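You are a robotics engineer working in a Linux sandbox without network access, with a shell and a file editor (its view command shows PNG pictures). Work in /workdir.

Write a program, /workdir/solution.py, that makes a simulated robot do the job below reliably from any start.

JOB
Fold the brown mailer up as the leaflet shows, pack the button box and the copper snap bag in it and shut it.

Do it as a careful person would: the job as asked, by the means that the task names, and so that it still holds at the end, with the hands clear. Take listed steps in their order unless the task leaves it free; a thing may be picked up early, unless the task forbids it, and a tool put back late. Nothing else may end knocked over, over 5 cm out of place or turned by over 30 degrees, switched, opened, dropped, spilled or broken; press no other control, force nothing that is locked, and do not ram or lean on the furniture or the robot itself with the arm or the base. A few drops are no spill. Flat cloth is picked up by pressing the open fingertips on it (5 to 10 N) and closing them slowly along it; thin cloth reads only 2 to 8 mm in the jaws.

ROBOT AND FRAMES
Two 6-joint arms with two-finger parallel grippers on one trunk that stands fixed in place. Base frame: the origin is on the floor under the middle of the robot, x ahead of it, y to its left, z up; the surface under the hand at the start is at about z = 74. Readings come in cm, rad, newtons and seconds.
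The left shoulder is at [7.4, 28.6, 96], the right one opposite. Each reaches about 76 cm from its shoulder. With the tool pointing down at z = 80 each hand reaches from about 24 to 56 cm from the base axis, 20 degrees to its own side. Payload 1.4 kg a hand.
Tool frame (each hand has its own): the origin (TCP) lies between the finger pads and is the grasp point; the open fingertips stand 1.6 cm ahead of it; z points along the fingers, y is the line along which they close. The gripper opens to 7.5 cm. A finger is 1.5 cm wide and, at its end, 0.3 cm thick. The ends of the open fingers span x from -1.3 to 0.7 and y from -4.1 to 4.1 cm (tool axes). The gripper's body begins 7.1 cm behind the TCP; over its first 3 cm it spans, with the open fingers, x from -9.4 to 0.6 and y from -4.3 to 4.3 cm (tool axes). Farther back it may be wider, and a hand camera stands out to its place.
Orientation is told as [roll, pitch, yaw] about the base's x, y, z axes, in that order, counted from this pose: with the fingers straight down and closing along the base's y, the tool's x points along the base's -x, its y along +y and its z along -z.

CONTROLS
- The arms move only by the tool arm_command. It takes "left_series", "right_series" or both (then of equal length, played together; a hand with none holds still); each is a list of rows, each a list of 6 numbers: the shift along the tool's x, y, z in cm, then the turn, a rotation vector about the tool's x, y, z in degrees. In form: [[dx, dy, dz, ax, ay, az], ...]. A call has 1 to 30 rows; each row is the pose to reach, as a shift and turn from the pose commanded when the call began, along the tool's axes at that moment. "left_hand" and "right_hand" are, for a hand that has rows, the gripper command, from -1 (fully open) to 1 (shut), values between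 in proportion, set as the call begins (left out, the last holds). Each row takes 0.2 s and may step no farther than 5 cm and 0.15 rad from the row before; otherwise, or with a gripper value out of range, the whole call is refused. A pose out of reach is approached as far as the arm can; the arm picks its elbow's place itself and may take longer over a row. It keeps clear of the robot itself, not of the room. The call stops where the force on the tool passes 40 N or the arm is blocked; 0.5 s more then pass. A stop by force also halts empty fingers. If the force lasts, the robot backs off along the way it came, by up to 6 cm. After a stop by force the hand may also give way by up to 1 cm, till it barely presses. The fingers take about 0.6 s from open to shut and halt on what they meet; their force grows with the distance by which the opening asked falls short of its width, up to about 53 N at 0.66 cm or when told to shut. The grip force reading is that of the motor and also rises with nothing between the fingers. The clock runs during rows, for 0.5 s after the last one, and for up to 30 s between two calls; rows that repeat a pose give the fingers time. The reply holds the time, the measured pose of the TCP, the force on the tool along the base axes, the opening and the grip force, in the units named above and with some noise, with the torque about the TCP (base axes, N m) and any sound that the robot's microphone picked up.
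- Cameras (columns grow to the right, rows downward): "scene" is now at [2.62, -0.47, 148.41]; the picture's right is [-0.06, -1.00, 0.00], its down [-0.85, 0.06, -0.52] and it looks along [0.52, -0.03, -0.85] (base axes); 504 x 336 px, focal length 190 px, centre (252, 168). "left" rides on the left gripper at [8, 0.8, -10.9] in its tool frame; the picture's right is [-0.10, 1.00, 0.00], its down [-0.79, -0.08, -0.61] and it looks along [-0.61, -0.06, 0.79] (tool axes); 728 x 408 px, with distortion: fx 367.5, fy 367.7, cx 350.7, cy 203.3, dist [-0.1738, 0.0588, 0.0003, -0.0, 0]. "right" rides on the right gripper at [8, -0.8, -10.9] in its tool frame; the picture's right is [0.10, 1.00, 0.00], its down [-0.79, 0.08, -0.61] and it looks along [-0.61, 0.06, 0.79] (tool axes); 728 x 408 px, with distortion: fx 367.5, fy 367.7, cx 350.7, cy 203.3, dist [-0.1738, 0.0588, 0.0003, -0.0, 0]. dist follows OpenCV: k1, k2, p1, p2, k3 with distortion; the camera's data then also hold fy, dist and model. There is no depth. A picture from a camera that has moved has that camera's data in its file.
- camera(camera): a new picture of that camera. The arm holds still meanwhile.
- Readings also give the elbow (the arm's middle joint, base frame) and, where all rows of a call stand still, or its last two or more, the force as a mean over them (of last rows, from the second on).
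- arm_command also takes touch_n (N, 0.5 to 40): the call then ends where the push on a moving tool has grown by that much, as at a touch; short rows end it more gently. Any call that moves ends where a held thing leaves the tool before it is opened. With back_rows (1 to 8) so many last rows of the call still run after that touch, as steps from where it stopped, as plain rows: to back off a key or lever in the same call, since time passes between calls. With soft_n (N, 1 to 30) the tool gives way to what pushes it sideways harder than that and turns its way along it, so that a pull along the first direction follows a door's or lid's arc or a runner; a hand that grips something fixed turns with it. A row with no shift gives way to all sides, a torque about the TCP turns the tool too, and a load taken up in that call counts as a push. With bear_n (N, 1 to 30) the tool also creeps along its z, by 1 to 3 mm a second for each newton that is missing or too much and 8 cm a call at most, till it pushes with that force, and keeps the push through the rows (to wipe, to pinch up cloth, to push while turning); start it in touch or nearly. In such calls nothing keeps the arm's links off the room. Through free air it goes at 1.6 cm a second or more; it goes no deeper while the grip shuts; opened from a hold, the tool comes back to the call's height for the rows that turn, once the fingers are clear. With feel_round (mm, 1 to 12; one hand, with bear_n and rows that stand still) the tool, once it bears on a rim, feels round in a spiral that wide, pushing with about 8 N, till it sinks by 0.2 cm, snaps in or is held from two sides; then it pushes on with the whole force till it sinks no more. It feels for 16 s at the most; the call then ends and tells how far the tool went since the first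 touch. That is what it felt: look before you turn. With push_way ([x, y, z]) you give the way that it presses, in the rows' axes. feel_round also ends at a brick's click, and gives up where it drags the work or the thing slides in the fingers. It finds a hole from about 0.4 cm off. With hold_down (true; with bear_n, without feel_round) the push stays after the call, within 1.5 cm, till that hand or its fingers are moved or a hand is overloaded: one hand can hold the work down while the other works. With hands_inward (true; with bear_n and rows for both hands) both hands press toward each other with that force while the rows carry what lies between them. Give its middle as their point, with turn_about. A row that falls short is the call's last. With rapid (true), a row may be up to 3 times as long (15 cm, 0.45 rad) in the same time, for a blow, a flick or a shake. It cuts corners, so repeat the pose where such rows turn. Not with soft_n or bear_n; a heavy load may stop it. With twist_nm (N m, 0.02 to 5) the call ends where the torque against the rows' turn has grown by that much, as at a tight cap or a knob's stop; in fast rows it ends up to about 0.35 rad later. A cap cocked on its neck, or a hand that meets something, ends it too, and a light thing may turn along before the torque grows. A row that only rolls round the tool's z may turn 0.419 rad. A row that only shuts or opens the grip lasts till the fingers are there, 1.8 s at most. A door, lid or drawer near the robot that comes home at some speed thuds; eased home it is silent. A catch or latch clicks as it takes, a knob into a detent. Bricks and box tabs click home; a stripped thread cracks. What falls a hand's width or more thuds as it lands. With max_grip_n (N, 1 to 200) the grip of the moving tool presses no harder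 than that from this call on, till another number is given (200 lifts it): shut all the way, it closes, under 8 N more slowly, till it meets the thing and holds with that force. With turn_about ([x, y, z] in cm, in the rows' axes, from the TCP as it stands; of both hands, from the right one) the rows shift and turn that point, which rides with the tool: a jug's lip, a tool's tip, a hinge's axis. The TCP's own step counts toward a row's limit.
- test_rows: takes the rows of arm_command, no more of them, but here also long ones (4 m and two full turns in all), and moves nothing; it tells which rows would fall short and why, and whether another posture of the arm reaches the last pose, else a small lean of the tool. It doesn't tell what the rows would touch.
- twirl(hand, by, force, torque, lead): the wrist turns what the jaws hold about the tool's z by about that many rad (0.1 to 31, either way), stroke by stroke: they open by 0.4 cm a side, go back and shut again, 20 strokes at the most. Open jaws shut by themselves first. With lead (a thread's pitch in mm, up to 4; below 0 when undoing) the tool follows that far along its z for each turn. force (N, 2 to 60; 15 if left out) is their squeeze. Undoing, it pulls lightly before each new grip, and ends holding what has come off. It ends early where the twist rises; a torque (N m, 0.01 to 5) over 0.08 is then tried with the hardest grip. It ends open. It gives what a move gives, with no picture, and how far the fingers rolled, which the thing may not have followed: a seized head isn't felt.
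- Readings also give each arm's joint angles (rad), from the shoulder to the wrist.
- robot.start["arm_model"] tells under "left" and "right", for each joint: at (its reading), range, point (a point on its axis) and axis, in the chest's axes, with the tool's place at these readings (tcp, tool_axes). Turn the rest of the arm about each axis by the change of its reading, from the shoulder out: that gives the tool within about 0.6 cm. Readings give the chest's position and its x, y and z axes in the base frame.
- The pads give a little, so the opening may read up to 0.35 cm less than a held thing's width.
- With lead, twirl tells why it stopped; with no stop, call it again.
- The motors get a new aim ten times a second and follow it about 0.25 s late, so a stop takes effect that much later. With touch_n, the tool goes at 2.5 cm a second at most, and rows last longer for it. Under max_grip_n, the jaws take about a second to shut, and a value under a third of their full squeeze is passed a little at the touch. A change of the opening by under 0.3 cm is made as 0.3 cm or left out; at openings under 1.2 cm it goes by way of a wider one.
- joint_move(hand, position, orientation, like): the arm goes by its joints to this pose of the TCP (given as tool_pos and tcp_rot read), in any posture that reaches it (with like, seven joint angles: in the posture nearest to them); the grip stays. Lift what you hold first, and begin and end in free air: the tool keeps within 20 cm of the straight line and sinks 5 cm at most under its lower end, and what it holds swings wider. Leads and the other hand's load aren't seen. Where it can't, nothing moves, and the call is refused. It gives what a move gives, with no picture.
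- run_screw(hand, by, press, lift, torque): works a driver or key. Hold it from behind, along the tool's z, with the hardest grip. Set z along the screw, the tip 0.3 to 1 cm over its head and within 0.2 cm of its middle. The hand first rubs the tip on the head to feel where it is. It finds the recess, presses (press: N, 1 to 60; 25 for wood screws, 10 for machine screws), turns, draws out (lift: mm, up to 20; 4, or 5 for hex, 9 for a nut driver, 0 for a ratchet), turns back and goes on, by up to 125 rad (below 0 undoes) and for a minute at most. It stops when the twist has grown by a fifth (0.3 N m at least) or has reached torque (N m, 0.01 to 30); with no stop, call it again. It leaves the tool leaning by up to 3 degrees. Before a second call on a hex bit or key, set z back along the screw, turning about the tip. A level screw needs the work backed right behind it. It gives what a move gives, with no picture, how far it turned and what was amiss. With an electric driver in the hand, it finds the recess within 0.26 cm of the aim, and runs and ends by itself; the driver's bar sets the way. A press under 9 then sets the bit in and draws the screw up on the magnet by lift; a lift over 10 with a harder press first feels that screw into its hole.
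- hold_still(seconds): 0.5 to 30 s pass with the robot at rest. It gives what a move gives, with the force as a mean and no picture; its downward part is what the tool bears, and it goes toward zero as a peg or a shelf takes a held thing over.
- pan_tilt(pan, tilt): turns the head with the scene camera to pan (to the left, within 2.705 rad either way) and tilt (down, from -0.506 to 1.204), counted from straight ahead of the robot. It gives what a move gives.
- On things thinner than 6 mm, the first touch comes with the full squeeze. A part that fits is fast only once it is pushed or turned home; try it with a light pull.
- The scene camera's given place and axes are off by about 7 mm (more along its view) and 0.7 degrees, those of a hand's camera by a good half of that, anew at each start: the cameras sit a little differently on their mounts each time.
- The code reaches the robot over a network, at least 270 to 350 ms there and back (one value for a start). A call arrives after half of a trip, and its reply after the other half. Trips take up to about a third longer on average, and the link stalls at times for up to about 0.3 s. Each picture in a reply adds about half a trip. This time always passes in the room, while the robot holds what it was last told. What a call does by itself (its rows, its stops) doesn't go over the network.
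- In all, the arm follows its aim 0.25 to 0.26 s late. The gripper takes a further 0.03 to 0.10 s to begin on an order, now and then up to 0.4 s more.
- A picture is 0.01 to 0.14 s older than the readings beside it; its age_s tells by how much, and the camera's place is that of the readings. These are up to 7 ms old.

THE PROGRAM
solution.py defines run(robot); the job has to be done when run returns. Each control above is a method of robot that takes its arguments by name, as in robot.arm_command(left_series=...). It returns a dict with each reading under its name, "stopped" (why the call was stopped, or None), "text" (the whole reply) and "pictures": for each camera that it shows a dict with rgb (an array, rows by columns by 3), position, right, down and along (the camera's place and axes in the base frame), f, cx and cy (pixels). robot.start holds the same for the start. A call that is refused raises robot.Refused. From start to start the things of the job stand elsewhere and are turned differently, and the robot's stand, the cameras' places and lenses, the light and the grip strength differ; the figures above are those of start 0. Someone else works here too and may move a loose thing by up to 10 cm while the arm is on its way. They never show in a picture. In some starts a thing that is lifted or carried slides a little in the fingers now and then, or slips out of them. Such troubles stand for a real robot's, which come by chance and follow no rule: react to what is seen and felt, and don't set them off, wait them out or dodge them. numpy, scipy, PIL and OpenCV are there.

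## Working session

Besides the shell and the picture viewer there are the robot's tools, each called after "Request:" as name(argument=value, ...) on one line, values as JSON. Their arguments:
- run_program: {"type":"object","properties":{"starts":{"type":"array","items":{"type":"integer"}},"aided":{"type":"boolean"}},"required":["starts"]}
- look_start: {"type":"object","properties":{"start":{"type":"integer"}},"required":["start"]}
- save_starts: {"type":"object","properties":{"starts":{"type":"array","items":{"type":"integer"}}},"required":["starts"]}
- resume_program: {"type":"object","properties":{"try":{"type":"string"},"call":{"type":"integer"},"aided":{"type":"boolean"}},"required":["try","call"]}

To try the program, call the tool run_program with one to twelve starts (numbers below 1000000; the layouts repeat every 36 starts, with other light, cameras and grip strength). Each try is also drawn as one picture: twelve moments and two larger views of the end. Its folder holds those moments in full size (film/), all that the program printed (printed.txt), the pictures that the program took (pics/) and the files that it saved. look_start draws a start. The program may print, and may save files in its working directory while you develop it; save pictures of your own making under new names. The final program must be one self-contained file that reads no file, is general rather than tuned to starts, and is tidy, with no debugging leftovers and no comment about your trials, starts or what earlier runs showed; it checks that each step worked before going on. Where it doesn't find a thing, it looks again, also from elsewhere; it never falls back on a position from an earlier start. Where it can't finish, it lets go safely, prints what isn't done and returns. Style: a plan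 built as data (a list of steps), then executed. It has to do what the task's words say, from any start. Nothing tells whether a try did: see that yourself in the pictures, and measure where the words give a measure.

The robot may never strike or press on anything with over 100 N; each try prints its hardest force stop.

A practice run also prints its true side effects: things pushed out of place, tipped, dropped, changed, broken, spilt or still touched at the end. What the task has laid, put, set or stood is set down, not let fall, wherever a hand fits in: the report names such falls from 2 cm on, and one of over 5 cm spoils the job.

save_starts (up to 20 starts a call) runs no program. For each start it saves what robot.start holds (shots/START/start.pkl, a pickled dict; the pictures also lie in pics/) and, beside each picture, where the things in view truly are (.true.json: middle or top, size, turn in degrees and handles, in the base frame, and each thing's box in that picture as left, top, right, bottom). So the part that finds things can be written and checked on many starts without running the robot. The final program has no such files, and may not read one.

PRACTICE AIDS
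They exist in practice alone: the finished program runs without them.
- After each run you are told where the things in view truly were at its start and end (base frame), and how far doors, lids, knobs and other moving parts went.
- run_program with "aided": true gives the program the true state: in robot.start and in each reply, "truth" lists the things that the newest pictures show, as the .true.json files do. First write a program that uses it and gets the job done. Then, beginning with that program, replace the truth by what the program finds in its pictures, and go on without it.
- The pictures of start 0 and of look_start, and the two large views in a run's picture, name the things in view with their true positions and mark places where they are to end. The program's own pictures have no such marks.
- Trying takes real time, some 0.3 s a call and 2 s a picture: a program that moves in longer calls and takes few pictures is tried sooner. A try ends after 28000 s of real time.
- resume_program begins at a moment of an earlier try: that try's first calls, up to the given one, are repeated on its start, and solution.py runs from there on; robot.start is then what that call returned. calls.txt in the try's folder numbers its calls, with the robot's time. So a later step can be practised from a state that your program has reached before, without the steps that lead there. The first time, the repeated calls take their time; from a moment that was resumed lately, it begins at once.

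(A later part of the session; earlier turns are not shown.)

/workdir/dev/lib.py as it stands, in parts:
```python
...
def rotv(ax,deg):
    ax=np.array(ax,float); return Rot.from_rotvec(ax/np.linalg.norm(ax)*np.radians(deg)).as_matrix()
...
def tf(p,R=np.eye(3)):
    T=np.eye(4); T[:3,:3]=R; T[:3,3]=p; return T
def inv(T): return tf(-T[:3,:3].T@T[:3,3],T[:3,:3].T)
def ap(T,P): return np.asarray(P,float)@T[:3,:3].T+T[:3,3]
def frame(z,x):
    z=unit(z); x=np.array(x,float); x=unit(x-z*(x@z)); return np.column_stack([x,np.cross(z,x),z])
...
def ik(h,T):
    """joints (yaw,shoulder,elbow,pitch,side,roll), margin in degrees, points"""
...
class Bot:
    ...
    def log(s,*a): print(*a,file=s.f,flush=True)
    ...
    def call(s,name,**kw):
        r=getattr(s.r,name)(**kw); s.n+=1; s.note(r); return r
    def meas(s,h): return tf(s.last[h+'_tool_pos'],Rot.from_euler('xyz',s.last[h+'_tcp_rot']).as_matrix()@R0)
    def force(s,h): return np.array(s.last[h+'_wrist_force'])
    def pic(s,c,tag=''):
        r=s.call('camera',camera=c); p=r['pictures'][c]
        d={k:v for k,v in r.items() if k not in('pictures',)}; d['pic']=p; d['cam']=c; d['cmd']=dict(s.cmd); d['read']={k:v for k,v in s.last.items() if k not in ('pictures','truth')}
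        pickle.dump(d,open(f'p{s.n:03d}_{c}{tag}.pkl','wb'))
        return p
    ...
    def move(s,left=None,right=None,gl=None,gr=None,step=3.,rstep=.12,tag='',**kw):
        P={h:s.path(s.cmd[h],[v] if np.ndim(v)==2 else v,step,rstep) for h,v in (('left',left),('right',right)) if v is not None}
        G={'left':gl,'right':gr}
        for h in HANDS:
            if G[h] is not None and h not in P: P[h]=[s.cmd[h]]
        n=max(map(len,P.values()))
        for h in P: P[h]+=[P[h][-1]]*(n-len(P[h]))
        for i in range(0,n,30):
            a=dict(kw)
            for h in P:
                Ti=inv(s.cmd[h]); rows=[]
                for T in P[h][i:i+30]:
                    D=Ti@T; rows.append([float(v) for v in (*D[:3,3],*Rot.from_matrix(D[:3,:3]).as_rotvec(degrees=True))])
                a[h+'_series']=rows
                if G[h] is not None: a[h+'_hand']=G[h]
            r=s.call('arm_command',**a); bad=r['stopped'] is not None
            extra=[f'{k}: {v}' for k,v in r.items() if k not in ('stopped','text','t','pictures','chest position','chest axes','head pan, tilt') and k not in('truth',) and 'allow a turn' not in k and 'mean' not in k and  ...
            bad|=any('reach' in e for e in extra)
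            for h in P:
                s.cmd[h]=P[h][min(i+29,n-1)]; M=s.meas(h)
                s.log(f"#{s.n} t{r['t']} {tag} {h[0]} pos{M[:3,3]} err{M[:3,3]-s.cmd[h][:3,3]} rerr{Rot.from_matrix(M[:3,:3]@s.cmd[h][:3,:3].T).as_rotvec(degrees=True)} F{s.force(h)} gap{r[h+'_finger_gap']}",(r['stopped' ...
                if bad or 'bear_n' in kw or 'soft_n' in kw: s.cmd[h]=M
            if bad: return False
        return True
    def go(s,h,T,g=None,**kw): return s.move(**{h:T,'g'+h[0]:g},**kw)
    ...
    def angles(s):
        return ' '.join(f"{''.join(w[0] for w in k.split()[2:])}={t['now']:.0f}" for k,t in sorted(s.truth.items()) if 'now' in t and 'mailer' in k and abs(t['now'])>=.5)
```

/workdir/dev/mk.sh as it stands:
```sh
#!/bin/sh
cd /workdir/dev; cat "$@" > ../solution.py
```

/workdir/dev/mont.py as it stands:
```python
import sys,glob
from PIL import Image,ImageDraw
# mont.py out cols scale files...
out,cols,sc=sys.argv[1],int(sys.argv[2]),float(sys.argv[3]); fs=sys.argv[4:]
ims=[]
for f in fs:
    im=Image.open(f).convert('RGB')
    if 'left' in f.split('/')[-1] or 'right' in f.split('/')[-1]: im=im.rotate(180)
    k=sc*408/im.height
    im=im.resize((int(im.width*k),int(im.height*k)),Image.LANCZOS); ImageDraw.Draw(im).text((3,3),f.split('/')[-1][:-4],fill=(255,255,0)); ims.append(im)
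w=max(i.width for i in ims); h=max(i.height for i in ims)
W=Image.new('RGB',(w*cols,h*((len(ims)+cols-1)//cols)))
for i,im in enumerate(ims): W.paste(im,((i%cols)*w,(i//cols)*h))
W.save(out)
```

Request:
run_program(starts=[21], aided=true)

```text
start 21: the program ran to its end; ended at 55 s after 34 calls; force stops 0; side effects: order box is still touched; picture: runs/008_start21/film.png
truly, at the start (base frame, cm): brown mailer middle [36.0, 1.3, 74.1], turned -105.0 degrees; button box middle [47.9, -27.6, 74.9], turned 140.0 degrees; brown mailer inside top [36.4, 1.2, 74.3], turned -105.0 degrees; copper snap bag middle [57.6, 23.5, 74.9], turned 25.0 degrees; brown mailer right inner wall middle [31.2, -16.7, 74.1], turned to -0.0 degrees (shut 90.0, open 0.0); brown mailer right wall top middle [32.1, -13.5, 74.1], turned to -0.0 degrees (shut 90.0, open 0.0); brown mailer right outer wall middle [32.9, -10.2, 74.1], turned to -0.0 degrees (shut 90.0, open 0.0); brown mailer right back ear middle [41.0, -11.2, 74.1], turned to 0.0 degrees (shut 90.0, open 0.0); brown mailer right front ear middle [25.4, -7.0, 74.1], turned to -0.0 degrees (shut 90.0, open 0.0); brown mailer right lid wing middle [49.1, -12.5, 74.1], turned to 0.0 degrees (shut 90.0, open 0.0); brown mailer back wall middle [43.9, -0.8, 74.1], turned to -0.0 degrees (shut 90.0, open 0.0); brown mailer front wall middle [28.1, 3.4, 74.1], turned to 0.0 degrees (shut 90.0, open 0.0); brown mailer lid middle [51.7, -2.9, 74.1], turned to -0.0 degrees (shut 90.0, open 0.0); brown mailer tuck flap middle [59.1, -4.8, 74.1], turned to -0.0 degrees (shut 90.0, open 0.0); brown mailer left back ear middle [46.5, 9.6, 74.1], turned to 0.0 degrees (shut 90.0, open 0.0); brown mailer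 left outer wall middle [39.0, 12.8, 74.1], turned to -0.0 degrees (shut 90.0, open 0.0)
truly, at the end (base frame, cm): brown mailer middle [36.0, 1.1, 74.1], turned -105.0 degrees; button box middle [47.9, -27.6, 74.9], turned 140.0 degrees; brown mailer inside top [36.4, 1.0, 74.3], turned -105.0 degrees; copper snap bag middle [57.6, 23.5, 74.9], turned 25.0 degrees; brown mailer left outer wall middle [39.0, 12.6, 74.2], turned to 0.0 degrees (shut 90.0, open 0.0); brown mailer left back ear middle [46.5, 9.4, 74.2], turned to 0.0 degrees (shut 90.0, open 0.0); brown mailer left wall top middle [39.9, 15.9, 74.2], turned to -0.0 degrees (shut 90.0, open 0.0); brown mailer right inner wall middle [31.2, -16.8, 74.2], turned to -0.0 degrees (shut 90.0, open 0.0); brown mailer back wall middle [43.9, -1.0, 74.1], turned to 0.0 degrees (shut 90.0, open 0.0); brown mailer left front ear middle [31.0, 13.6, 74.2], turned to 0.0 degrees (shut 90.0, open 0.0); brown mailer front wall middle [28.1, 3.2, 74.2], turned to 0.0 degrees (shut 90.0, open 0.0); brown mailer right wall top middle [32.1, -13.6, 74.2], turned to -0.0 degrees (shut 90.0, open 0.0); brown mailer left inner wall middle [40.8, 19.1, 74.2], turned to -0.0 degrees (shut 90.0, open 0.0); brown mailer right outer wall middle [32.9, -10.4, 74.1], turned to -0.0 degrees (shut 90.0, open 0.0); brown mailer left lid wing middle [54.2, 6.5, 74.1], turned to 0.0 degrees (shut 90.0, open 0.0); brown mailer lid middle [51.7, -3.0, 74.2], turned to -0.0 degrees (shut 90.0, open 0.0)
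truly, parts that move: brown mailer right inner wall turns from 90 (shut) to 0 (open) degrees: -0 at the start, -0 to -0 on the way, -0 at the end; brown mailer right wall top turns from 90 (shut) to 0 (open) degrees: -0 at the start, -0 to -0 on the way, -0 at the end; brown mailer right outer wall turns from 90 (shut) to 0 (open) degrees: -0 at the start, -0 to -0 on the way, -0 at the end; brown mailer right back ear turns from 90 (shut) to 0 (open) degrees: 0 at the start, 0 to 0 on the way, 0 at the end; brown mailer right front ear turns from 90 (shut) to 0 (open) degrees: -0 at the start, -0 to -0 on the way, -0 at the end; brown mailer right lid wing turns from 90 (shut) to 0 (open) degrees: 0 at the start, 0 to 0 on the way, 0 at the end; brown mailer back wall turns from 90 (shut) to 0 (open) degrees: -0 at the start, -0 to -0 on the way, 0 at the end; brown mailer front wall turns from 90 (shut) to 0 (open) degrees: 0 at the start, 0 to 0 on the way, 0 at the end
```

```bash
cd /workdir; cat runs/008_start21/log.txt | cut -c1-150; python3 dev/mont.py v/a.png 3 .7 $(ls runs/008_start21/pics/*_right.png | tail -3)
```

```text
#1 t3.9  l pos[38.23  7.82 79.36] err[-0.29  0.5   0.18] rerr[0.82 0.31 0.09] F[-5.7  3.8  0.9] gap0.0 
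#1 t3.9  r pos[ 32.55 -20.37  82.2 ] err[0.33 0.02 0.22] rerr[-0.53 -0.57  0.2 ] F[ 0.7 -0.2  0.7] gap7.49 
#2 t6.8 hold l pos[38.91  7.46 75.8 ] err[0.39 0.14 1.62] rerr[ 0.4  -0.58  0.09] F[-0.4  1.   6.6] gap0.0 
#3 t8.4  l pos[38.9   7.42 75.75] err[0.38 0.1  1.57] rerr[ 0.09 -0.44  0.2 ] F[-4.2  5.7 12.4] gap0.0 
#5 t10.0  r pos[ 32.45 -20.38  80.19] err[0.23 0.01 0.21] rerr[-0.54 -0.39  0.09] F[-0.8  0.7  2.8] gap7.49 
#6 t12.9 table r pos[ 32.46 -20.37  77.97] err[0.24 0.02 1.49] rerr[-0.03 -0.23  0.09] F[1.5 0.2 1. ] gap7.49 stopped in row 10 (right hand): the forc
z -0.013905282626879512
#7 t14.3 edge r pos[ 32.51 -20.23  77.98] err[-0.75 -3.7  -0.01] rerr[-0.1  -0.27 -0.08] F[ 1.1  0.2 -0.5] gap7.49 stopped in row 3 (right hand): the 
        [36.0, 1.3, 74.1] -105.0 tip [22.77  2.76 -0.  ]
#8 t15.8 h0.3 r pos[ 32.23 -19.81  78.01] err[-0.18 -0.13 -0.26] rerr[ 0.09  0.63 -0.14] F[ 1.8 -0.9 -1.6] gap7.49 
        [36.0, 1.3, 74.1] -105.0 tip [22.44  2.32  0.03]
#9 t17.1 h0.7 r pos[ 32.33 -19.82  78.45] err[-0.09 -0.17 -0.22] rerr[-0.02  0.01 -0.08] F[ 2.1 -1.2 -2.7] gap7.49 
        [36.0, 1.3, 74.1] -105.0 tip [22.42  2.46  0.47]
#10 t18.4 h1.2 r pos[ 32.31 -19.66  78.89] err[-0.13 -0.09 -0.28] rerr[ 0.12  0.09 -0.08] F[ 1.6 -1.1 -2.8] gap7.49 
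        [36.0, 1.3, 74.1] -105.0 tip [22.27  2.39  0.9 ]
#11 t19.8 h2 r pos[ 32.2  -19.45  79.69] err[-0.29 -0.09 -0.28] rerr[ 0.19  0.36 -0.08] F[ 2.4 -0.1 -3.4] gap7.49 
        [36.0, 1.3, 74.1] -105.0 tip [22.09  2.21  1.7 ]
#12 t21.5 h3 r pos[ 32.17 -19.02  80.61] err[-0.43 -0.06 -0.36] rerr[0.35 0.5  0.03] F[ 0.1 -2.1 -3.3] gap7.49 
        [36.0, 1.2, 74.1] -105.0 tip [21.68  2.06  2.62]
      pic  [36.0, 1.2, 74.1] -105.0 tip [21.68  2.06  2.62]
#14 t23.3  r pos[ 31.21 -22.24  80.62] err[-0.49  0.08 -0.35] rerr[-0.48  0.96 -0.08] F[-1.5  1.5 -1.3] gap7.49 
      free  [36.0, 1.2, 74.1] -105.0 tip [25.1   1.95  2.66]
#15 t24.8  r pos[ 32.14 -19.31  79.05] err[-0.39 -0.08 -0.18] rerr[0.72 0.34 0.09] F[ 1.9 -0.9 -2.7] gap7.49 
#16 t26.1 table r pos[ 32.19 -19.33  79.  ] err[-0.34 -0.1   3.27] rerr[0.55 0.15 0.09] F[-3.  -0.8  0.6] gap7.49 stopped in row 2 (right hand): the f
z 1.741644114084579
#17 t29.8 edge r pos[ 33.33 -15.41  79.14] err[-0.24 -0.04  0.14] rerr[0.03 0.41 0.32] F[-3.3 -0.7  0.9] gap7.49 
        [36.0, 1.2, 74.1] -105.0 tip [19.11  2.27  1.91]
#18 t31.1 h0.3 r pos[ 33.68 -14.98  79.38] err[0.  0.  0.1] rerr[ 0.09 -0.02  0.32] F[-1.5 -1.4  1.8] gap7.49 
        [36.0, 1.2, 74.1] -105.0 tip [18.59  2.52  2.14]
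#19 t32.4 h0.7 r pos[ 33.52 -14.99  79.47] err[-0.17 -0.04 -0.21] rerr[0.06 0.52 0.32] F[-1.2  0.  -1.1] gap7.49 
        [36.0, 1.2, 74.1] -105.0 tip [18.65  2.34  2.24]
#20 t33.7 h1.2 r pos[ 33.4  -14.9   79.65] err[-0.31 -0.03 -0.53] rerr[-0.1   1.03  0.32] F[-0.7 -0.8 -2.3] gap7.49 
        [36.0, 1.2, 74.1] -105.0 tip [18.61  2.17  2.43]
#21 t35.2 h2 r pos[ 33.47 -14.65  80.46] err[-0.29  0.02 -0.52] rerr[-0.11  0.98  0.32] F[ 0.2 -0.4 -1.6] gap7.49 
        [36.0, 1.2, 74.1] -105.0 tip [18.35  2.18  3.24]
#22 t36.8 h3 r pos[ 33.65 -14.29  81.41] err[-0.22 -0.02 -0.57] rerr[-0.11  0.98  0.32] F[ 0.1 -2.  -2.4] gap7.49 
        [36.0, 1.2, 74.1] -105.0 tip [17.96  2.26  4.19]
      pic  [36.0, 1.2, 74.1] -105.0 tip [17.96  2.26  4.19]
#24 t38.9  r pos[ 32.37 -20.94  81.73] err[ 0.36  0.22 -0.25] rerr[-0.81  0.16  0.09] F[ 4.5  1.3 -2.2] gap7.49 
      free  [36.0, 1.2, 74.1] -105.0 tip [24.74  2.8   4.53]
#25 t41.0  r pos[ 31.91 -21.23  80.36] err[-0.04  0.15  0.11] rerr[-1.13  0.48  0.09] F[-0.6 -0.3  0.3] gap7.49 
#26 t43.8 table r pos[ 31.83 -21.21  78.21] err[-0.12  0.17  1.46] rerr[-0.82  0.52 -0.02] F[-0.1  0.3  0.7] gap7.49 stopped in row 9 (right hand): th
z -0.029087745188732583
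#27 t46.0 edge r pos[ 32.78 -20.29  78.26] err[-0.21 -2.77  0.02] rerr[-0.56 -0.26 -0.72] F[-0.2  1.1  0.4] gap7.49 stopped in row 7 (right hand): the
        [36.0, 1.2, 74.1] -105.0 tip [21.76  3.04  0.02]
#28 t47.6 h0.3 r pos[ 32.43 -19.95  78.28] err[ 0.03 -0.25 -0.24] rerr[-0.37  0.22 -0.31] F[1.  0.  0.5] gap7.49 
        [36.0, 1.2, 74.1] -105.0 tip [21.52  2.58  0.04]
#29 t48.9 h0.7 r pos[ 32.39 -19.83  78.52] err[-0.02 -0.16 -0.4 ] rerr[-0.34  0.33 -0.08] F[ 0.7 -0.6 -2.5] gap7.49 
        [36.0, 1.2, 74.1] -105.0 tip [21.41  2.5   0.28]
#30 t50.2 h1.2 r pos[ 32.42 -19.8   79.01] err[-0.01 -0.21 -0.41] rerr[-0.4   0.11  0.03] F[ 2.4 -1.6 -3.5] gap7.49 
        [36.0, 1.1, 74.1] -105.0 tip [21.38  2.54  0.77]
#31 t51.7 h2 r pos[ 32.56 -19.61  79.84] err[ 0.07 -0.23 -0.38] rerr[-0.32 -0.03 -0.03] F[ 0.4 -0.7 -3.1] gap7.49 
        [36.0, 1.1, 74.1] -105.0 tip [21.15  2.63  1.6 ]
#32 t53.4 h3 r pos[ 32.64 -19.17  80.91] err[ 0.04 -0.19 -0.31] rerr[-0.23  0.06  0.09] F[ 2.3 -1.9 -3.2] gap7.49 
        [36.0, 1.1, 74.1] -105.0 tip [20.7   2.59  2.66]
      pic  [36.0, 1.1, 74.1] -105.0 tip [20.7   2.59  2.66]
#34 t55.3  r pos[ 31.27 -23.31  81.24] err[-0.16  0.01  0.02] rerr[-0.62  0.17  0.32] F[-2.1  2.6  0.2] gap7.49 
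      free  [36.0, 1.1, 74.1] -105.0 tip [25.08  2.35  3.  ]
```

View /workdir/v/a.png

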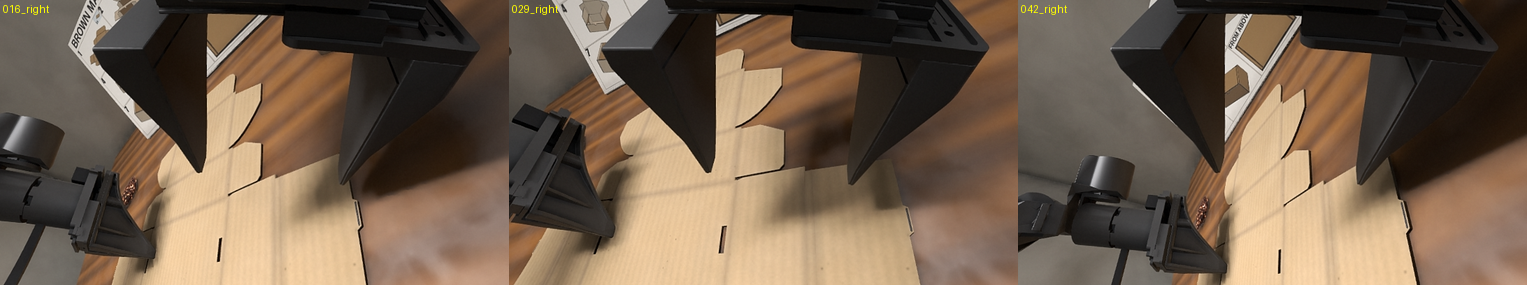

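```bash
cd /workdir/dev; python3 - <<'E'
s=open('lib.py').read()
s=s.replace("""                if bad or 'bear_n' in kw or 'soft_n' in kw: s.cmd[h]=M
""","""                if "row's line" in (r['stopped'] or ''):
                    k=i+int(r['stopped'].split('row ')[1].split()[0])-1; A=P[h][k-1] if k else C0[h]; B=P[h][k]; d=B[:3,3]-A[:3,3]
                    s.cmd[h]=B.copy()
                    if d@d>1e-8: s.cmd[h][:3,3]=A[:3,3]+d*((M[:3,3]-A[:3,3])@d)/(d@d)
                elif bad or 'bear_n' in kw or 'soft_n' in kw: s.cmd[h]=M
""").replace("        n=max(map(len,P.values()))\n","        n=max(map(len,P.values())); C0=dict(s.cmd)\n")
open('lib.py','w').write(s)
E
cat > e2.py <<'E'
def run(robot):
    b=Bot(robot)
    M=tf([36,1.3,74.0],rotv([0,0,1],-105.1))
    OFF={'left':np.array([-1.1,-.75,.35]),'right':np.array([.6,.3,-.2])}
    def P(h,p,z,x,tip=(0,0,1.6)):
        R=M[:3,:3]@frame(z,x); T=tf(ap(M,p)-R@np.array(tip)-OFF[h],R); m=ik(h,T)[1]
        if m.min()<1: b.log('limit',m)
        return T
    def look(tag=''):
        b.log('     ',tag,b.angles(),b.truth['brown mailer']['centre'],b.truth['brown mailer']['yaw'],'tip',tipm())
    tipm=lambda:ap(inv(M),ap(b.meas('right'),[0,-3.75,1.6])+OFF['right'])
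    b.move(left=P('left',[-5,0,4],[.3,0,-1],[0,-1,0]),right=P('right',[23,2.5,4],[-1,0,-1],[0,-1,0],(0,-3.75,1.6)),gl=1,gr=-1)
    b.go('left',P('left',[-5,0,-1],[.3,0,-1],[0,-1,0]),touch_n=8,step=.5,tag='hold')
    b.go('left',[b.cmd['left']]*4,bear_n=20,hold_down=True)
    b.pic('right')
    for tilt in (45,25,60):
        R=lambda p:P('right',p,[-np.sin(np.radians(tilt)),0,-np.cos(np.radians(tilt))],[0,-1,0],(0,-3.75,1.6))
        b.go('right',R([22.7,2.5,2]))
        b.go('right',R([22.7,2.5,-1.5]),touch_n=7,step=.3,tag='table')
        z=tipm()[2]; b.log('z',z)
        b.go('right',R([20.3,2.5,z+.05]),step=.3,tag='edge'); look()
        for h in (.6,1.2,2,3):
            b.go('right',R([20.3-h*h/12,2.5,z+h]),step=.3,tag=f'h{h}'); look('')
        b.pic('right'); look('pic')
        b.go('right',R([25,2.5,z+3])); look('free')
E
./mk.sh lib.py e2.py
```

```text
(no output)
```

Request:
run_program(starts=[21], aided=true)

```text
start 21: the program ran to its end; ended at 54 s after 31 calls; force stops 0; side effects: order box is still touched; picture: runs/009_start21/film.png
truly, at the start (base frame, cm): brown mailer middle [36.0, 1.3, 74.1], turned -105.0 degrees; button box middle [47.9, -27.6, 74.9], turned 140.0 degrees; brown mailer inside top [36.4, 1.2, 74.3], turned -105.0 degrees; copper snap bag middle [57.6, 23.5, 74.9], turned 25.0 degrees; brown mailer right inner wall middle [31.2, -16.7, 74.1], turned to -0.0 degrees (shut 90.0, open 0.0); brown mailer right wall top middle [32.1, -13.5, 74.1], turned to -0.0 degrees (shut 90.0, open 0.0); brown mailer right outer wall middle [32.9, -10.2, 74.1], turned to -0.0 degrees (shut 90.0, open 0.0); brown mailer right back ear middle [41.0, -11.2, 74.1], turned to 0.0 degrees (shut 90.0,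 open 0.0); brown mailer right front ear middle [25.4, -7.0, 74.1], turned to -0.0 degrees (shut 90.0, open 0.0); brown mailer right lid wing middle [49.1, -12.5, 74.1], turned to 0.0 degrees (shut 90.0, open 0.0); brown mailer back wall middle [43.9, -0.8, 74.1], turned to -0.0 degrees (shut 90.0, open 0.0); brown mailer front wall middle [28.1, 3.4, 74.1], turned to 0.0 degrees (shut 90.0, open 0.0); brown mailer lid middle [51.7, -2.9, 74.1], turned to -0.0 degrees (shut 90.0, open 0.0); brown mailer tuck flap middle [59.1, -4.8, 74.1], turned to -0.0 degrees (shut 90.0, open 0.0); brown mailer left back ear middle [46.5, 9.6, 74.1], turned to 0.0 degrees (shut 90.0, open 0.0); brown mailer left outer wall middle [39.0, 12.8, 74.1], turned to -0.0 degrees (shut 90.0, open 0.0)
truly, at the end (base frame, cm): brown mailer middle [36.0, 1.1, 74.1], turned -105.0 degrees; button box middle [47.9, -27.6, 74.9], turned 140.0 degrees; brown mailer inside top [36.4, 1.0, 74.3], turned -105.0 degrees; copper snap bag middle [57.6, 23.5, 74.9], turned 25.0 degrees; brown mailer left outer wall middle [39.0, 12.6, 74.2], turned to 0.0 degrees (shut 90.0, open 0.0); brown mailer left back ear middle [46.5, 9.4, 74.2], turned to 0.0 degrees (shut 90.0, open 0.0); brown mailer left wall top middle [39.9, 15.9, 74.2], turned to -0.0 degrees (shut 90.0, open 0.0); brown mailer right inner wall middle [31.2, -16.8, 74.2], turned to 0.3 degrees (shut 90.0, open 0.0); brown mailer back wall middle [43.9, -1.0, 74.1], turned to 0.0 degrees (shut 90.0, open 0.0); brown mailer left front ear middle [31.0, 13.6, 74.2], turned to 0.0 degrees (shut 90.0, open 0.0); brown mailer front wall middle [28.1, 3.2, 74.2], turned to 0.0 degrees (shut 90.0, open 0.0); brown mailer right wall top middle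 [32.1, -13.7, 74.2], turned to 0.2 degrees (shut 90.0, open 0.0); brown mailer left inner wall middle [40.8, 19.1, 74.2], turned to -0.0 degrees (shut 90.0, open 0.0); brown mailer right outer wall middle [32.9, -10.4, 74.2], turned to 0.3 degrees (shut 90.0, open 0.0); brown mailer left lid wing middle [54.2, 6.6, 74.1], turned to 0.0 degrees (shut 90.0, open 0.0); brown mailer lid middle [51.7, -3.0, 74.2], turned to -0.0 degrees (shut 90.0, open 0.0)
truly, parts that move: brown mailer right inner wall turns from 90 (shut) to 0 (open) degrees: -0 at the start, -0 to 8.3 on the way, 0.3 at the end; brown mailer right wall top turns from 90 (shut) to 0 (open) degrees: -0 at the start, -0 to 8.3 on the way, 0.2 at the end; brown mailer right outer wall turns from 90 (shut) to 0 (open) degrees: -0 at the start, -0 to 0.6 on the way, 0.3 at the end; brown mailer right back ear turns from 90 (shut) to 0 (open) degrees: 0 at the start, 0 to 0 on the way, 0 at the end; brown mailer right front ear turns from 90 (shut) to 0 (open) degrees: -0 at the start, -0 to -0 on the way, -0 at the end; brown mailer right lid wing turns from 90 (shut) to 0 (open) degrees: 0 at the start, 0 to 0 on the way, 0 at the end; brown mailer back wall turns from 90 (shut) to 0 (open) degrees: -0 at the start, -0 to -0 on the way, 0 at the end; brown mailer front wall turns from 90 (shut) to 0 (open) degrees: 0 at the start, 0 to 0 on the way, 0 at the end
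```

```bash
cd /workdir; cat runs/009_start21/log.txt | cut -c1-110 | tail -n +4; python3 dev/mont.py v/a.png 3 .7 $(ls runs/009_start21/pics/*_right.png | tail -3)
```

```text
#3 t8.4  l pos[38.86  7.31 75.75] err[ 0.34 -0.01  1.57] rerr[-0.05 -0.28  0.09] F[-4.8  7.1 15.4] gap0.0 
#5 t10.0  r pos[ 32.56 -20.27  80.18] err[ 0.26 -0.17  0.2 ] rerr[-0.43 -0.83  0.03] F[ 0.8 -0.7  2.4] gap7.49
#6 t13.1 table r pos[ 32.63 -20.31  77.98] err[ 0.33 -0.21  1.5 ] rerr[ 0.17 -0.58 -0.43] F[0.3 0.2 1.4] gap7.
z -0.011324682236406147
#7 t15.8 edge r pos[ 33.21 -18.49  78.05] err[ 0.29 -0.71  0.03] rerr[-0.13  0.27 -1.23] F[ 0.3 -5.3  2.9] gap
        [36.0, 1.3, 74.1] -105.0 tip [20.92  2.91  0.07]
#8 t17.1 h0.6 r pos[ 33.23 -18.45  78.08] err[ 0.3  -0.7  -0.49] rerr[-0.86  0.18 -1.12] F[ 0.5 -2.9 -0.9] gap
        [36.0, 1.3, 74.1] -105.0 tip [20.92  2.94  0.12]
#9 t18.6 h1.2 r pos[ 33.35 -18.09  78.71] err[ 0.4  -0.42 -0.46] rerr[-1.23 -0.73 -0.49] F[ 1.8 -0.5 -1.7] gap
        [36.0, 1.3, 74.1] -105.0 tip [20.55  3.05  0.75]
#10 t20.0 h2 r pos[ 33.22 -17.89  79.42] err[ 0.21 -0.43 -0.55] rerr[-1.13 -0.34 -0.49] F[ 0.4 -0.3 -3.6] gap7
        [36.0, 1.3, 74.1] -105.0 tip [20.39  2.84  1.46]
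#11 t21.7 h3 r pos[ 33.15 -17.45  80.39] err[ 0.03 -0.39 -0.58] rerr[-0.93 -0.04 -0.43] F[-1.  -1.1 -3.9] gap7
        [36.0, 1.2, 74.1] -105.0 tip [19.98  2.64  2.43]
      pic  [36.0, 1.2, 74.1] -105.0 tip [19.98  2.64  2.43]
#13 t23.5  r pos[ 31.5  -22.38  80.49] err[-0.2  -0.06 -0.48] rerr[-0.84  0.29 -0.2 ] F[-1.2  1.5 -1.1] gap7.4
      free  [36.0, 1.2, 74.1] -105.0 tip [25.17  2.32  2.53]
#14 t25.1  r pos[ 32.71 -19.17  79.1 ] err[ 0.1  -0.23 -0.13] rerr[-0.09 -0.69 -0.2 ] F[-3.5 -1.1 -0.2] gap7.4
#15 t28.2 table r pos[ 33.1  -19.16  77.18] err[ 0.49 -0.22  1.45] rerr[-0.04 -0.94 -0.2 ] F[1.  0.  0.7] gap7
z -0.06448591938004711
#16 t31.0 edge r pos[ 33.3  -17.11  77.3 ] err[ 0.07 -0.49  0.08] rerr[-0.63 -0.48 -0.32] F[-2.5 -2.3  3.1] ga
        [36.0, 1.2, 74.1] -105.0 tip [20.78  2.71  0.09]
#17 t32.2 h0.6 r pos[ 33.33 -17.01  77.41] err[ 0.09 -0.42 -0.36] rerr[-0.71 -0.34 -0.09] F[-0.8 -0.9 -1.2] ga
        [36.0, 1.2, 74.1] -105.0 tip [20.68  2.72  0.2 ]
#18 t33.7 h1.2 r pos[ 33.19 -16.89  77.79] err[-0.08 -0.38 -0.58] rerr[-0.71  0.07 -0.08] F[ 0.1 -0.7 -1.5] ga
        [36.0, 1.2, 74.1] -105.0 tip [20.61  2.53  0.59]
#19 t35.2 h2 r pos[ 33.25 -16.66  78.59] err[-0.07 -0.36 -0.58] rerr[-0.6   0.04 -0.08] F[ 0.   0.2 -2.2] gap7
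        [36.0, 1.2, 74.1] -105.0 tip [20.36  2.53  1.38]
#20 t36.9 h3 r pos[ 33.38 -16.23  79.61] err[-0.05 -0.33 -0.56] rerr[-0.46  0.12 -0.08] F[ 0.  -0.5 -2.6] gap7
        [36.0, 1.2, 74.1] -105.0 tip [19.91  2.53  2.4 ]
      pic  [36.0, 1.2, 74.1] -105.0 tip [19.91  2.53  2.4 ]
#22 t38.7  r pos[ 32.59 -21.22  79.84] err[ 0.58 -0.06 -0.33] rerr[-0.89 -0.59 -0.2 ] F[ 3.4  0.4 -1.4] gap7.4
      free  [36.0, 1.2, 74.1] -105.0 tip [24.94  3.11  2.64]
#23 t40.7  r pos[ 32.31 -21.11  80.32] err[ 0.28 -0.01  0.07] rerr[-1.01 -0.38 -0.2 ] F[1.  0.  0.6] gap7.49 
#24 t43.7 table r pos[ 32.14 -21.15  78.26] err[ 0.11 -0.05  1.51] rerr[ 0.34  0.2  -0.6 ] F[ 0.9 -1.1 -1.4] g
z 0.01015192102290996
#25 t46.4 edge r pos[ 32.93 -19.68  78.3 ] err[ 0.28 -0.9  -0.01] rerr[-0.4   0.71 -1.8 ] F[  0.3 -10.4   2.1]
        [36.0, 1.1, 74.1] -105.0 tip [21.14  2.95  0.06]
#26 t47.7 h0.6 r pos[ 32.92 -19.63  78.32] err[ 0.26 -0.88 -0.54] rerr[-1.41  0.52 -1.51] F[ 0.  -8.4 -1.5] ga
        [36.0, 1.1, 74.1] -105.0 tip [21.16  2.96  0.09]
#27 t49.2 h1.2 r pos[ 32.92 -19.57  78.57] err[ 0.24 -0.91 -0.89] rerr[-2.29  0.35 -1.29] F[ 0.  -5.2 -2.6] ga
       riw=0 rwt=1 [36.0, 1.1, 74.1] -105.0 tip [21.16  2.97  0.35]
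#28 t50.7 h2 r pos[ 32.97 -19.44  79.18] err[ 0.23 -0.98 -1.08] rerr[-2.91  0.29 -1.41] F[ 0.1 -6.2 -2.3] gap7
       riw=3 row=1 rwt=3 [36.0, 1.1, 74.1] -105.0 tip [21.06  3.    0.96]
#29 t52.4 h3 r pos[ 33.05 -19.17  80.13] err[ 0.2  -1.12 -1.13] rerr[-3.25  0.75 -1.69] F[ 0.6 -6.4 -1.1] gap7
       riw=8 rwt=8 [36.0, 1.1, 74.1] -105.0 tip [20.81  2.98  1.92]
      pic riw=8 rwt=8 [36.0, 1.1, 74.1] -105.0 tip [20.81  2.98  1.92]
#31 t54.2  r pos[ 31.69 -23.38  81.14] err[ 0.26 -0.06 -0.12] rerr[-1.44 -0.44 -0.09] F[-3.3  2.4  1.2] gap7.4
      free  [36.0, 1.1, 74.1] -105.0 tip [25.08  2.82  2.9 ]
```

View /workdir/v/a.png

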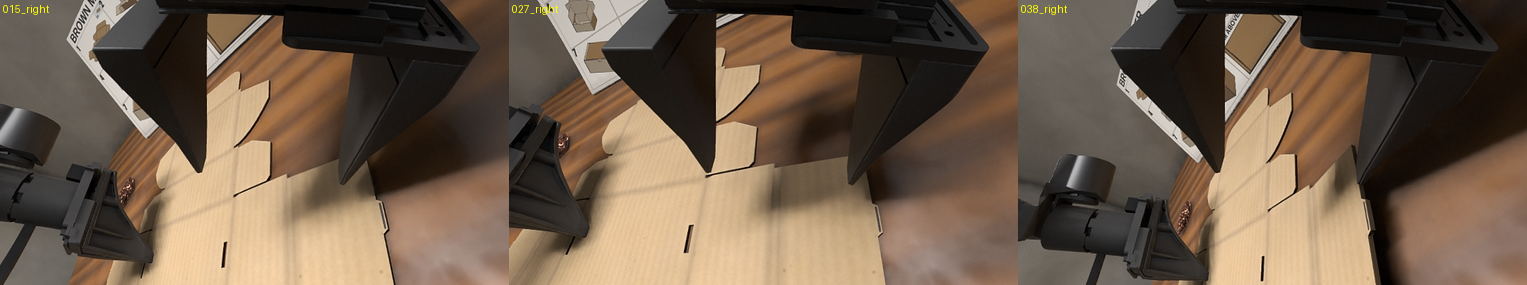

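```bash
cd /workdir/dev; cat > e2.py <<'E'
def run(robot):
    b=Bot(robot)
    M=tf([36,1.3,74.0],rotv([0,0,1],-105.1))
    OFF={'left':np.array([-1.1,-.75,.35]),'right':np.array([.6,.3,-.2])}
    def P(h,p,z,x,tip=(0,0,1.6)):
        R=M[:3,:3]@frame(z,x); T=tf(ap(M,p)-R@np.array(tip)-OFF[h],R); m=ik(h,T)[1]
        if m.min()<1: b.log('limit',m)
        return T
    def look(tag=''):
        b.log('     ',tag,b.angles(),'tip',tipm(),'F',M[:3,:3].T@b.force('right'))
    tipm=lambda:ap(inv(M),ap(b.meas('right'),[0,-3.75,1.6])+OFF['right'])
    b.move(left=P('left',[-5,0,4],[.3,0,-1],[0,-1,0]),right=P('right',[23,2.5,4],[-1,0,-1],[0,-1,0],(0,-3.75,1.6)),gl=1,gr=-1)
    b.go('left',P('left',[-5,0,-1],[.3,0,-1],[0,-1,0]),touch_n=8,step=.5,tag='hold')
    b.go('left',[b.cmd['left']]*4,bear_n=20,hold_down=True)
    b.pic('right')
    tilt=50
    R=lambda p:P('right',p,[-np.sin(np.radians(tilt)),0,-np.cos(np.radians(tilt))],[0,-1,0],(0,-3.75,1.6))
    b.go('right',R([22.7,2.5,2]))
    b.go('right',R([22.7,2.5,-1.5]),touch_n=7,step=.3,tag='table')
    z=tipm()[2]; b.log('z',z)
    b.go('right',R([19.7,2.5,z]),step=.3,tag='edge'); look()
    for u,h in ((19.7,2),(19.3,3.5),(18.3,5),(16.5,6),(14,6)):
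        b.go('right',R([u,2.5,z+h]),step=.5,tag=f'h{h}'); look('')
    b.pic('right')
    b.go('right',R([23,2.5,z+4])); look('free')
    b.call('hold_still',seconds=10); look('wait')
    for u,h in ((19,1),(14,3),(11,5),(20,3),(12,4),(7,5),(20,5),(12,4),(4,4),(20,6)):
        b.go('right',R([u,2.5,z+h]),step=1,tag=f'h{h}'); look('')
    b.pic('right')
    b.call('hold_still',seconds=30); look('wait')
E
./mk.sh lib.py e2.py
```

```text
(no output)
```

Request:
run_program(starts=[21], aided=true)

```text
start 21: the program ran to its end; ended at 97 s after 27 calls; force stops 0; side effects: order box is still touched; picture: runs/010_start21/film.png
truly, at the start (base frame, cm): brown mailer middle [36.0, 1.3, 74.1], turned -105.0 degrees; button box middle [47.9, -27.6, 74.9], turned 140.0 degrees; brown mailer inside top [36.4, 1.2, 74.3], turned -105.0 degrees; copper snap bag middle [57.6, 23.5, 74.9], turned 25.0 degrees; brown mailer right inner wall middle [31.2, -16.7, 74.1], turned to -0.0 degrees (shut 90.0, open 0.0); brown mailer right wall top middle [32.1, -13.5, 74.1], turned to -0.0 degrees (shut 90.0, open 0.0); brown mailer right outer wall middle [32.9, -10.2, 74.1], turned to -0.0 degrees (shut 90.0, open 0.0); brown mailer right back ear middle [41.0, -11.2, 74.1], turned to 0.0 degrees (shut 90.0, open 0.0); brown mailer right front ear middle [25.4, -7.0, 74.1], turned to -0.0 degrees (shut 90.0, open 0.0); brown mailer right lid wing middle [49.1, -12.5, 74.1], turned to 0.0 degrees (shut 90.0, open 0.0); brown mailer back wall middle [43.9, -0.8, 74.1], turned to -0.0 degrees (shut 90.0, open 0.0); brown mailer front wall middle [28.1, 3.4, 74.1], turned to 0.0 degrees (shut 90.0, open 0.0); brown mailer lid middle [51.7, -2.9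, 74.1], turned to -0.0 degrees (shut 90.0, open 0.0); brown mailer tuck flap middle [59.1, -4.8, 74.1], turned to -0.0 degrees (shut 90.0, open 0.0); brown mailer left back ear middle [46.5, 9.6, 74.1], turned to 0.0 degrees (shut 90.0, open 0.0); brown mailer left outer wall middle [39.0, 12.8, 74.1], turned to -0.0 degrees (shut 90.0, open 0.0)
truly, at the end (base frame, cm): brown mailer middle [36.0, 0.9, 74.1], turned -105.0 degrees; button box middle [47.9, -27.6, 74.9], turned 140.0 degrees; brown mailer inside top [36.4, 0.8, 74.3], turned -105.0 degrees; copper snap bag middle [57.6, 23.5, 74.9], turned 25.0 degrees; brown mailer left outer wall middle [39.1, 12.4, 74.2], turned to 0.1 degrees (shut 90.0, open 0.0); brown mailer left back ear middle [46.6, 9.2, 74.2], turned to 0.0 degrees (shut 90.0, open 0.0); brown mailer left wall top middle [39.9, 15.7, 74.2], turned to -0.0 degrees (shut 90.0, open 0.0); brown mailer back wall middle [43.9, -1.2, 74.1], turned to 0.0 degrees (shut 90.0, open 0.0); brown mailer right inner wall middle [31.2, -17.0, 74.2], turned to -0.0 degrees (shut 90.0, open 0.0); brown mailer left front ear middle [31.0, 13.4, 74.2], turned to 0.0 degrees (shut 90.0, open 0.0); brown mailer right wall top middle [32.1, -13.8, 74.2], turned to -0.0 degrees (shut 90.0, open 0.0); brown mailer front wall middle [28.1, 3.0, 74.2], turned to 0.0 degrees (shut 90.0, open 0.0); brown mailer right outer wall middle [32.9, -10.6, 74.2], turned to 0.0 degrees (shut 90.0, open 0.0); brown mailer left inner wall middle [40.8, 18.9, 74.2], turned to -0.0 degrees (shut 90.0, open 0.0); brown mailer right back ear middle [41.0, -11.5, 74.2], turned to 0.0 degrees (shut 90.0, open 0.0); brown mailer left lid wing middle [54.3, 6.3, 74.1], turned to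 0.0 degrees (shut 90.0, open 0.0)
truly, parts that move: brown mailer right inner wall turns from 90 (shut) to 0 (open) degrees: -0 at the start, -0.1 to -0 on the way, -0 at the end; brown mailer right wall top turns from 90 (shut) to 0 (open) degrees: -0 at the start, -0 to -0 on the way, -0 at the end; brown mailer right outer wall turns from 90 (shut) to 0 (open) degrees: -0 at the start, -0 to -0 on the way, 0 at the end; brown mailer right back ear turns from 90 (shut) to 0 (open) degrees: 0 at the start, 0 to 0 on the way, 0 at the end; brown mailer right front ear turns from 90 (shut) to 0 (open) degrees: -0 at the start, -0 to -0 on the way, -0 at the end; brown mailer right lid wing turns from 90 (shut) to 0 (open) degrees: 0 at the start, 0 to 0 on the way, 0 at the end; brown mailer back wall turns from 90 (shut) to 0 (open) degrees: -0 at the start, -0 to -0 on the way, 0 at the end; brown mailer front wall turns from 90 (shut) to 0 (open) degrees: 0 at the start, 0 to 0 on the way, 0 at the end
```

```bash
cd /workdir; cat runs/010_start21/log.txt | cut -c1-110 | head -20;  cat > dev/zoom.py <<'E'
import sys
from PIL import Image
# zoom.py out x0 y0 x1 y1 k files (coordinates in the turned picture)
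out=sys.argv[1]; box=list(map(int,sys.argv[2:6])); k=int(sys.argv[6]); fs=sys.argv[7:]
w,h=(box[2]-box[0])*k,(box[3]-box[1])*k; W=Image.new('RGB',(w*len(fs),h))
for i,f in enumerate(fs):
    im=Image.open(f); im=im if 'scene' in f else im.rotate(180)
    W.paste(im.crop(box).resize((w,h),Image.BICUBIC).point(lambda v:255*(v/255)**.6),(i*w,0))
W.save(out)
E
python3 dev/zoom.py v/a.png 440 210 540 310 5 runs/007_start21/pics/021_right.png runs/009_start21/pics/038_right.png
```

```text
#1 t3.9  l pos[38.23  7.8  79.34] err[-0.29  0.48  0.16] rerr[ 0.43  0.18 -0.03] F[-5.8  3.7  1.3] gap0.0 
#1 t3.9  r pos[ 32.54 -20.43  82.24] err[ 0.32 -0.04  0.26] rerr[-0.6  -0.37  0.2 ] F[ 0.6 -0.2  0.8] gap7.49 
#2 t7.2 hold l pos[38.95  7.49 75.83] err[0.43 0.17 1.65] rerr[ 0.01 -0.72  0.09] F[ 0.4 -0.3  1.5] gap0.0 sto
#3 t8.9  l pos[38.91  7.37 75.78] err[ 0.39  0.05 -0.05] rerr[ 0.04 -0.6   0.09] F[-4.9  7.1 12.1] gap0.0 
#5 t10.7  r pos[ 32.71 -20.48  80.52] err[ 0.5  -0.06  0.42] rerr[-1.1  -0.65  0.2 ] F[0.7 0.8 3.6] gap7.49 
#6 t14.2 table r pos[ 32.58 -20.47  78.11] err[ 0.37 -0.05  1.51] rerr[ 0.3  -0.08 -0.03] F[ 1.1  0.1 -0.2] ga
z 0.0026074604612773555
#7 t17.2 edge r pos[ 33.56 -18.84  78.08] err[ 0.57 -1.31 -0.02] rerr[-1.81  0.46 -1.8 ] F[-1.6 -9.9  6.6] gap
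        tip [20.95  3.35  0.02] F [9.97 1.03 6.6 ]
#8 t18.9 h2 r pos[ 33.38 -17.85  79.5 ] err[ 0.39 -0.32 -0.6 ] rerr[-1.43 -0.33 -0.03] F[ 1.3  0.2 -2.4] gap7.
        tip [20.    3.01  1.43] F [-0.53  1.2  -2.4 ]
#9 t20.6 h3.5 r pos[ 33.37 -17.46  80.99] err[ 0.28 -0.32 -0.61] rerr[-1.29 -0.24 -0.03] F[ 1.5 -1.3 -2. ] gap
        tip [19.62  2.89  2.91] F [ 0.86  1.79 -2.  ]
#10 t22.2 h5 r pos[ 33.34 -16.39  82.46] err[-0.02 -0.21 -0.64] rerr[-0.73  0.08  0.09] F[-1.5 -0.1 -3. ] gap7
        tip [18.56  2.55  4.37] F [ 0.49 -1.42 -3.  ]
#11 t24.1 h6 r pos[ 33.55 -14.65  83.54] err[-0.27 -0.21 -0.56] rerr[-0.22  0.89  0.32] F[-0.6 -1.4 -2. ] gap7
        tip [16.81  2.24  5.45] F [ 1.51 -0.21 -2.  ]
#12 t26.0 h6 r pos[ 34.35 -12.15  83.94] err[-0.13 -0.13 -0.16] rerr[-0.26 -0.17  0.37] F[-1.7 -1.8  0.9] gap7
        tip [14.17  2.44  5.84] F [ 2.18 -1.17  0.9 ]
#14 t28.2  r pos[ 32.45 -20.78  82.05] err[ 0.32 -0.07 -0.05] rerr[-1.15 -0.82  0.19] F[-2.   3.3  0.9] gap7.4
```

View /workdir/v/a.png

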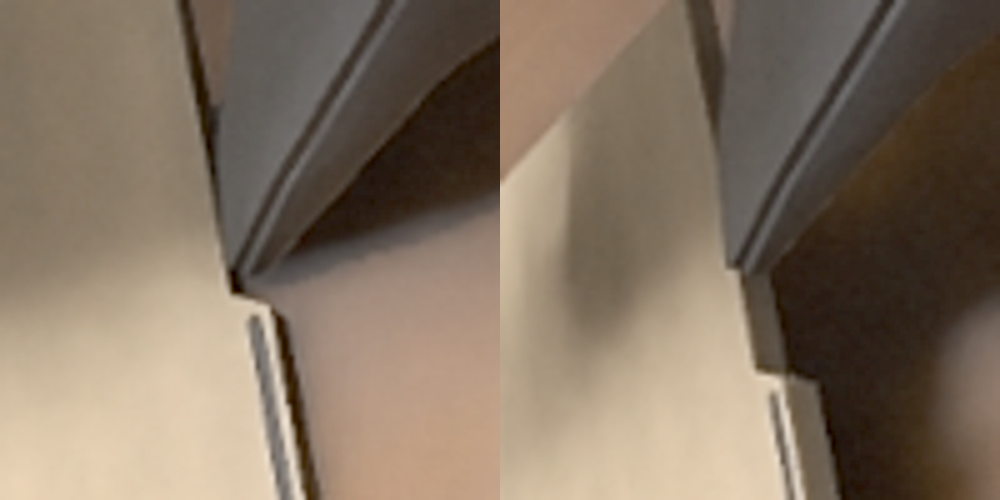

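```bash
cd /workdir/dev; cat > e2.py <<'E'
def run(robot):
    b=Bot(robot)
    M=tf([36,1.3,74.0],rotv([0,0,1],-105.1))
    OFF={'left':np.array([-1.1,-.75,.35]),'right':np.array([.6,.3,-.2])}
    def P(h,p,z,x,tip=(0,0,1.6)):
        R=M[:3,:3]@frame(z,x); T=tf(ap(M,p)-R@np.array(tip)-OFF[h],R); m=ik(h,T)[1]
        if m.min()<1: b.log('limit',m)
        return T
    def look(tag=''):
        b.log('>   ',tag,b.angles(),'tip',tipm(),'F',M[:3,:3].T@b.force('right'))
    tipm=lambda:ap(inv(M),ap(b.meas('right'),[0,-3.75,1.6])+OFF['right'])
    b.move(left=P('left',[-5,0,4],[.3,0,-1],[0,-1,0]),right=P('right',[23,2.5,4],[-1,0,-1],[0,-1,0],(0,-3.75,1.6)),gl=1,gr=-1)
    b.go('left',P('left',[-5,0,-1],[.3,0,-1],[0,-1,0]),touch_n=8,step=.5,tag='hold')
    b.go('left',[b.cmd['left']]*4,bear_n=20,hold_down=True)
    b.pic('right')
    for tilt in (10,20,30,40,60,70):
        M[:2,3]=b.truth['brown mailer']['centre'][:2]
        R=lambda p:P('right',p,[-np.sin(np.radians(tilt)),0,-np.cos(np.radians(tilt))],[0,-1,0],(0,-3.75,1.6))
        b.go('right',R([22.7,3,2]))
        b.go('right',R([22.7,3,-1.5]),touch_n=7,step=.3,tag='table')
        z=tipm()[2]; b.log('> tilt',tilt,'z',z)
        b.go('right',R([19.7,3,z]),step=.3,tag='edge'); look()
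        for u,h in ((19.7,1),(19.7,1.7),(19.6,2.5)):
            b.go('right',R([u,3,z+h]),step=.3,tag=f'h{h}'); look('')
        b.pic('right')
        b.go('right',R([24,3,z+2.5])); look('free')
E
./mk.sh lib.py e2.py
```

```text
(no output)
```

Request:
run_program(starts=[21], aided=true)

```text
start 21: the program ran to its end; ended at 94 s after 52 calls; force stops 0; side effects: order box is still touched; picture: runs/011_start21/film.png
truly, at the start (base frame, cm): brown mailer middle [36.0, 1.3, 74.1], turned -105.0 degrees; button box middle [47.9, -27.6, 74.9], turned 140.0 degrees; brown mailer inside top [36.4, 1.2, 74.3], turned -105.0 degrees; copper snap bag middle [57.6, 23.5, 74.9], turned 25.0 degrees; brown mailer right inner wall middle [31.2, -16.7, 74.1], turned to -0.0 degrees (shut 90.0, open 0.0); brown mailer right wall top middle [32.1, -13.5, 74.1], turned to -0.0 degrees (shut 90.0, open 0.0); brown mailer right outer wall middle [32.9, -10.2, 74.1], turned to -0.0 degrees (shut 90.0, open 0.0); brown mailer right back ear middle [41.0, -11.2, 74.1], turned to 0.0 degrees (shut 90.0, open 0.0); brown mailer right front ear middle [25.4, -7.0, 74.1], turned to -0.0 degrees (shut 90.0, open 0.0); brown mailer right lid wing middle [49.1, -12.5, 74.1], turned to 0.0 degrees (shut 90.0, open 0.0); brown mailer back wall middle [43.9, -0.8, 74.1], turned to -0.0 degrees (shut 90.0, open 0.0); brown mailer front wall middle [28.1, 3.4, 74.1], turned to 0.0 degrees (shut 90.0, open 0.0); brown mailer lid middle [51.7, -2.9, 74.1], turned to -0.0 degrees (shut 90.0, open 0.0); brown mailer tuck flap middle [59.1, -4.8, 74.1], turned to -0.0 degrees (shut 90.0, open 0.0); brown mailer left back ear middle [46.5, 9.6, 74.1], turned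 to 0.0 degrees (shut 90.0, open 0.0); brown mailer left outer wall middle [39.0, 12.8, 74.1], turned to -0.0 degrees (shut 90.0, open 0.0)
truly, at the end (base frame, cm): brown mailer middle [36.1, 1.1, 74.1], turned -104.0 degrees; button box middle [47.9, -27.6, 74.9], turned 140.0 degrees; brown mailer inside top [36.5, 1.0, 74.3], turned -104.0 degrees; copper snap bag middle [57.6, 23.5, 74.9], turned 25.0 degrees; brown mailer left outer wall middle [39.1, 12.6, 74.1], turned to 0.0 degrees (shut 90.0, open 0.0); brown mailer left back ear middle [46.6, 9.5, 74.2], turned to 0.0 degrees (shut 90.0, open 0.0); brown mailer right inner wall middle [31.5, -16.9, 74.3], turned to 0.7 degrees (shut 90.0, open 0.0); brown mailer left wall top middle [39.9, 15.9, 74.2], turned to -0.0 degrees (shut 90.0, open 0.0); brown mailer back wall middle [44.1, -1.0, 74.1], turned to 0.0 degrees (shut 90.0, open 0.0); brown mailer left front ear middle [31.0, 13.5, 74.2], turned to 0.0 degrees (shut 90.0, open 0.0); brown mailer front wall middle [28.2, 3.1, 74.2], turned to 0.0 degrees (shut 90.0, open 0.0); brown mailer right wall top middle [32.3, -13.7, 74.2], turned to 0.5 degrees (shut 90.0, open 0.0); brown mailer left inner wall middle [40.8, 19.1, 74.2], turned to -0.0 degrees (shut 90.0, open 0.0); brown mailer right outer wall middle [33.1, -10.4, 74.2], turned to 0.5 degrees (shut 90.0, open 0.0); brown mailer left lid wing middle [54.3, 6.6, 74.2], turned to 0.0 degrees (shut 90.0, open 0.0); brown mailer right back ear middle [41.2, -11.3, 74.2], turned to 0.0 degrees (shut 90.0, open 0.0)
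truly, parts that move: brown mailer right inner wall turns from 90 (shut) to 0 (open) degrees: -0 at the start, -0 to 5.5 on the way, 0.7 at the end; brown mailer right wall top turns from 90 (shut) to 0 (open) degrees: -0 at the start, -0 to 5.2 on the way, 0.5 at the end; brown mailer right outer wall turns from 90 (shut) to 0 (open) degrees: -0 at the start, -0 to 9.4 on the way, 0.5 at the end; brown mailer right back ear turns from 90 (shut) to 0 (open) degrees: 0 at the start, 0 to 0 on the way, 0 at the end; brown mailer right front ear turns from 90 (shut) to 0 (open) degrees: -0 at the start, -0 to -0 on the way, -0 at the end; brown mailer right lid wing turns from 90 (shut) to 0 (open) degrees: 0 at the start, 0 to 0 on the way, 0 at the end; brown mailer back wall turns from 90 (shut) to 0 (open) degrees: -0 at the start, -0 to -0 on the way, 0 at the end; brown mailer front wall turns from 90 (shut) to 0 (open) degrees: 0 at the start, 0 to 0 on the way, 0 at the end
```

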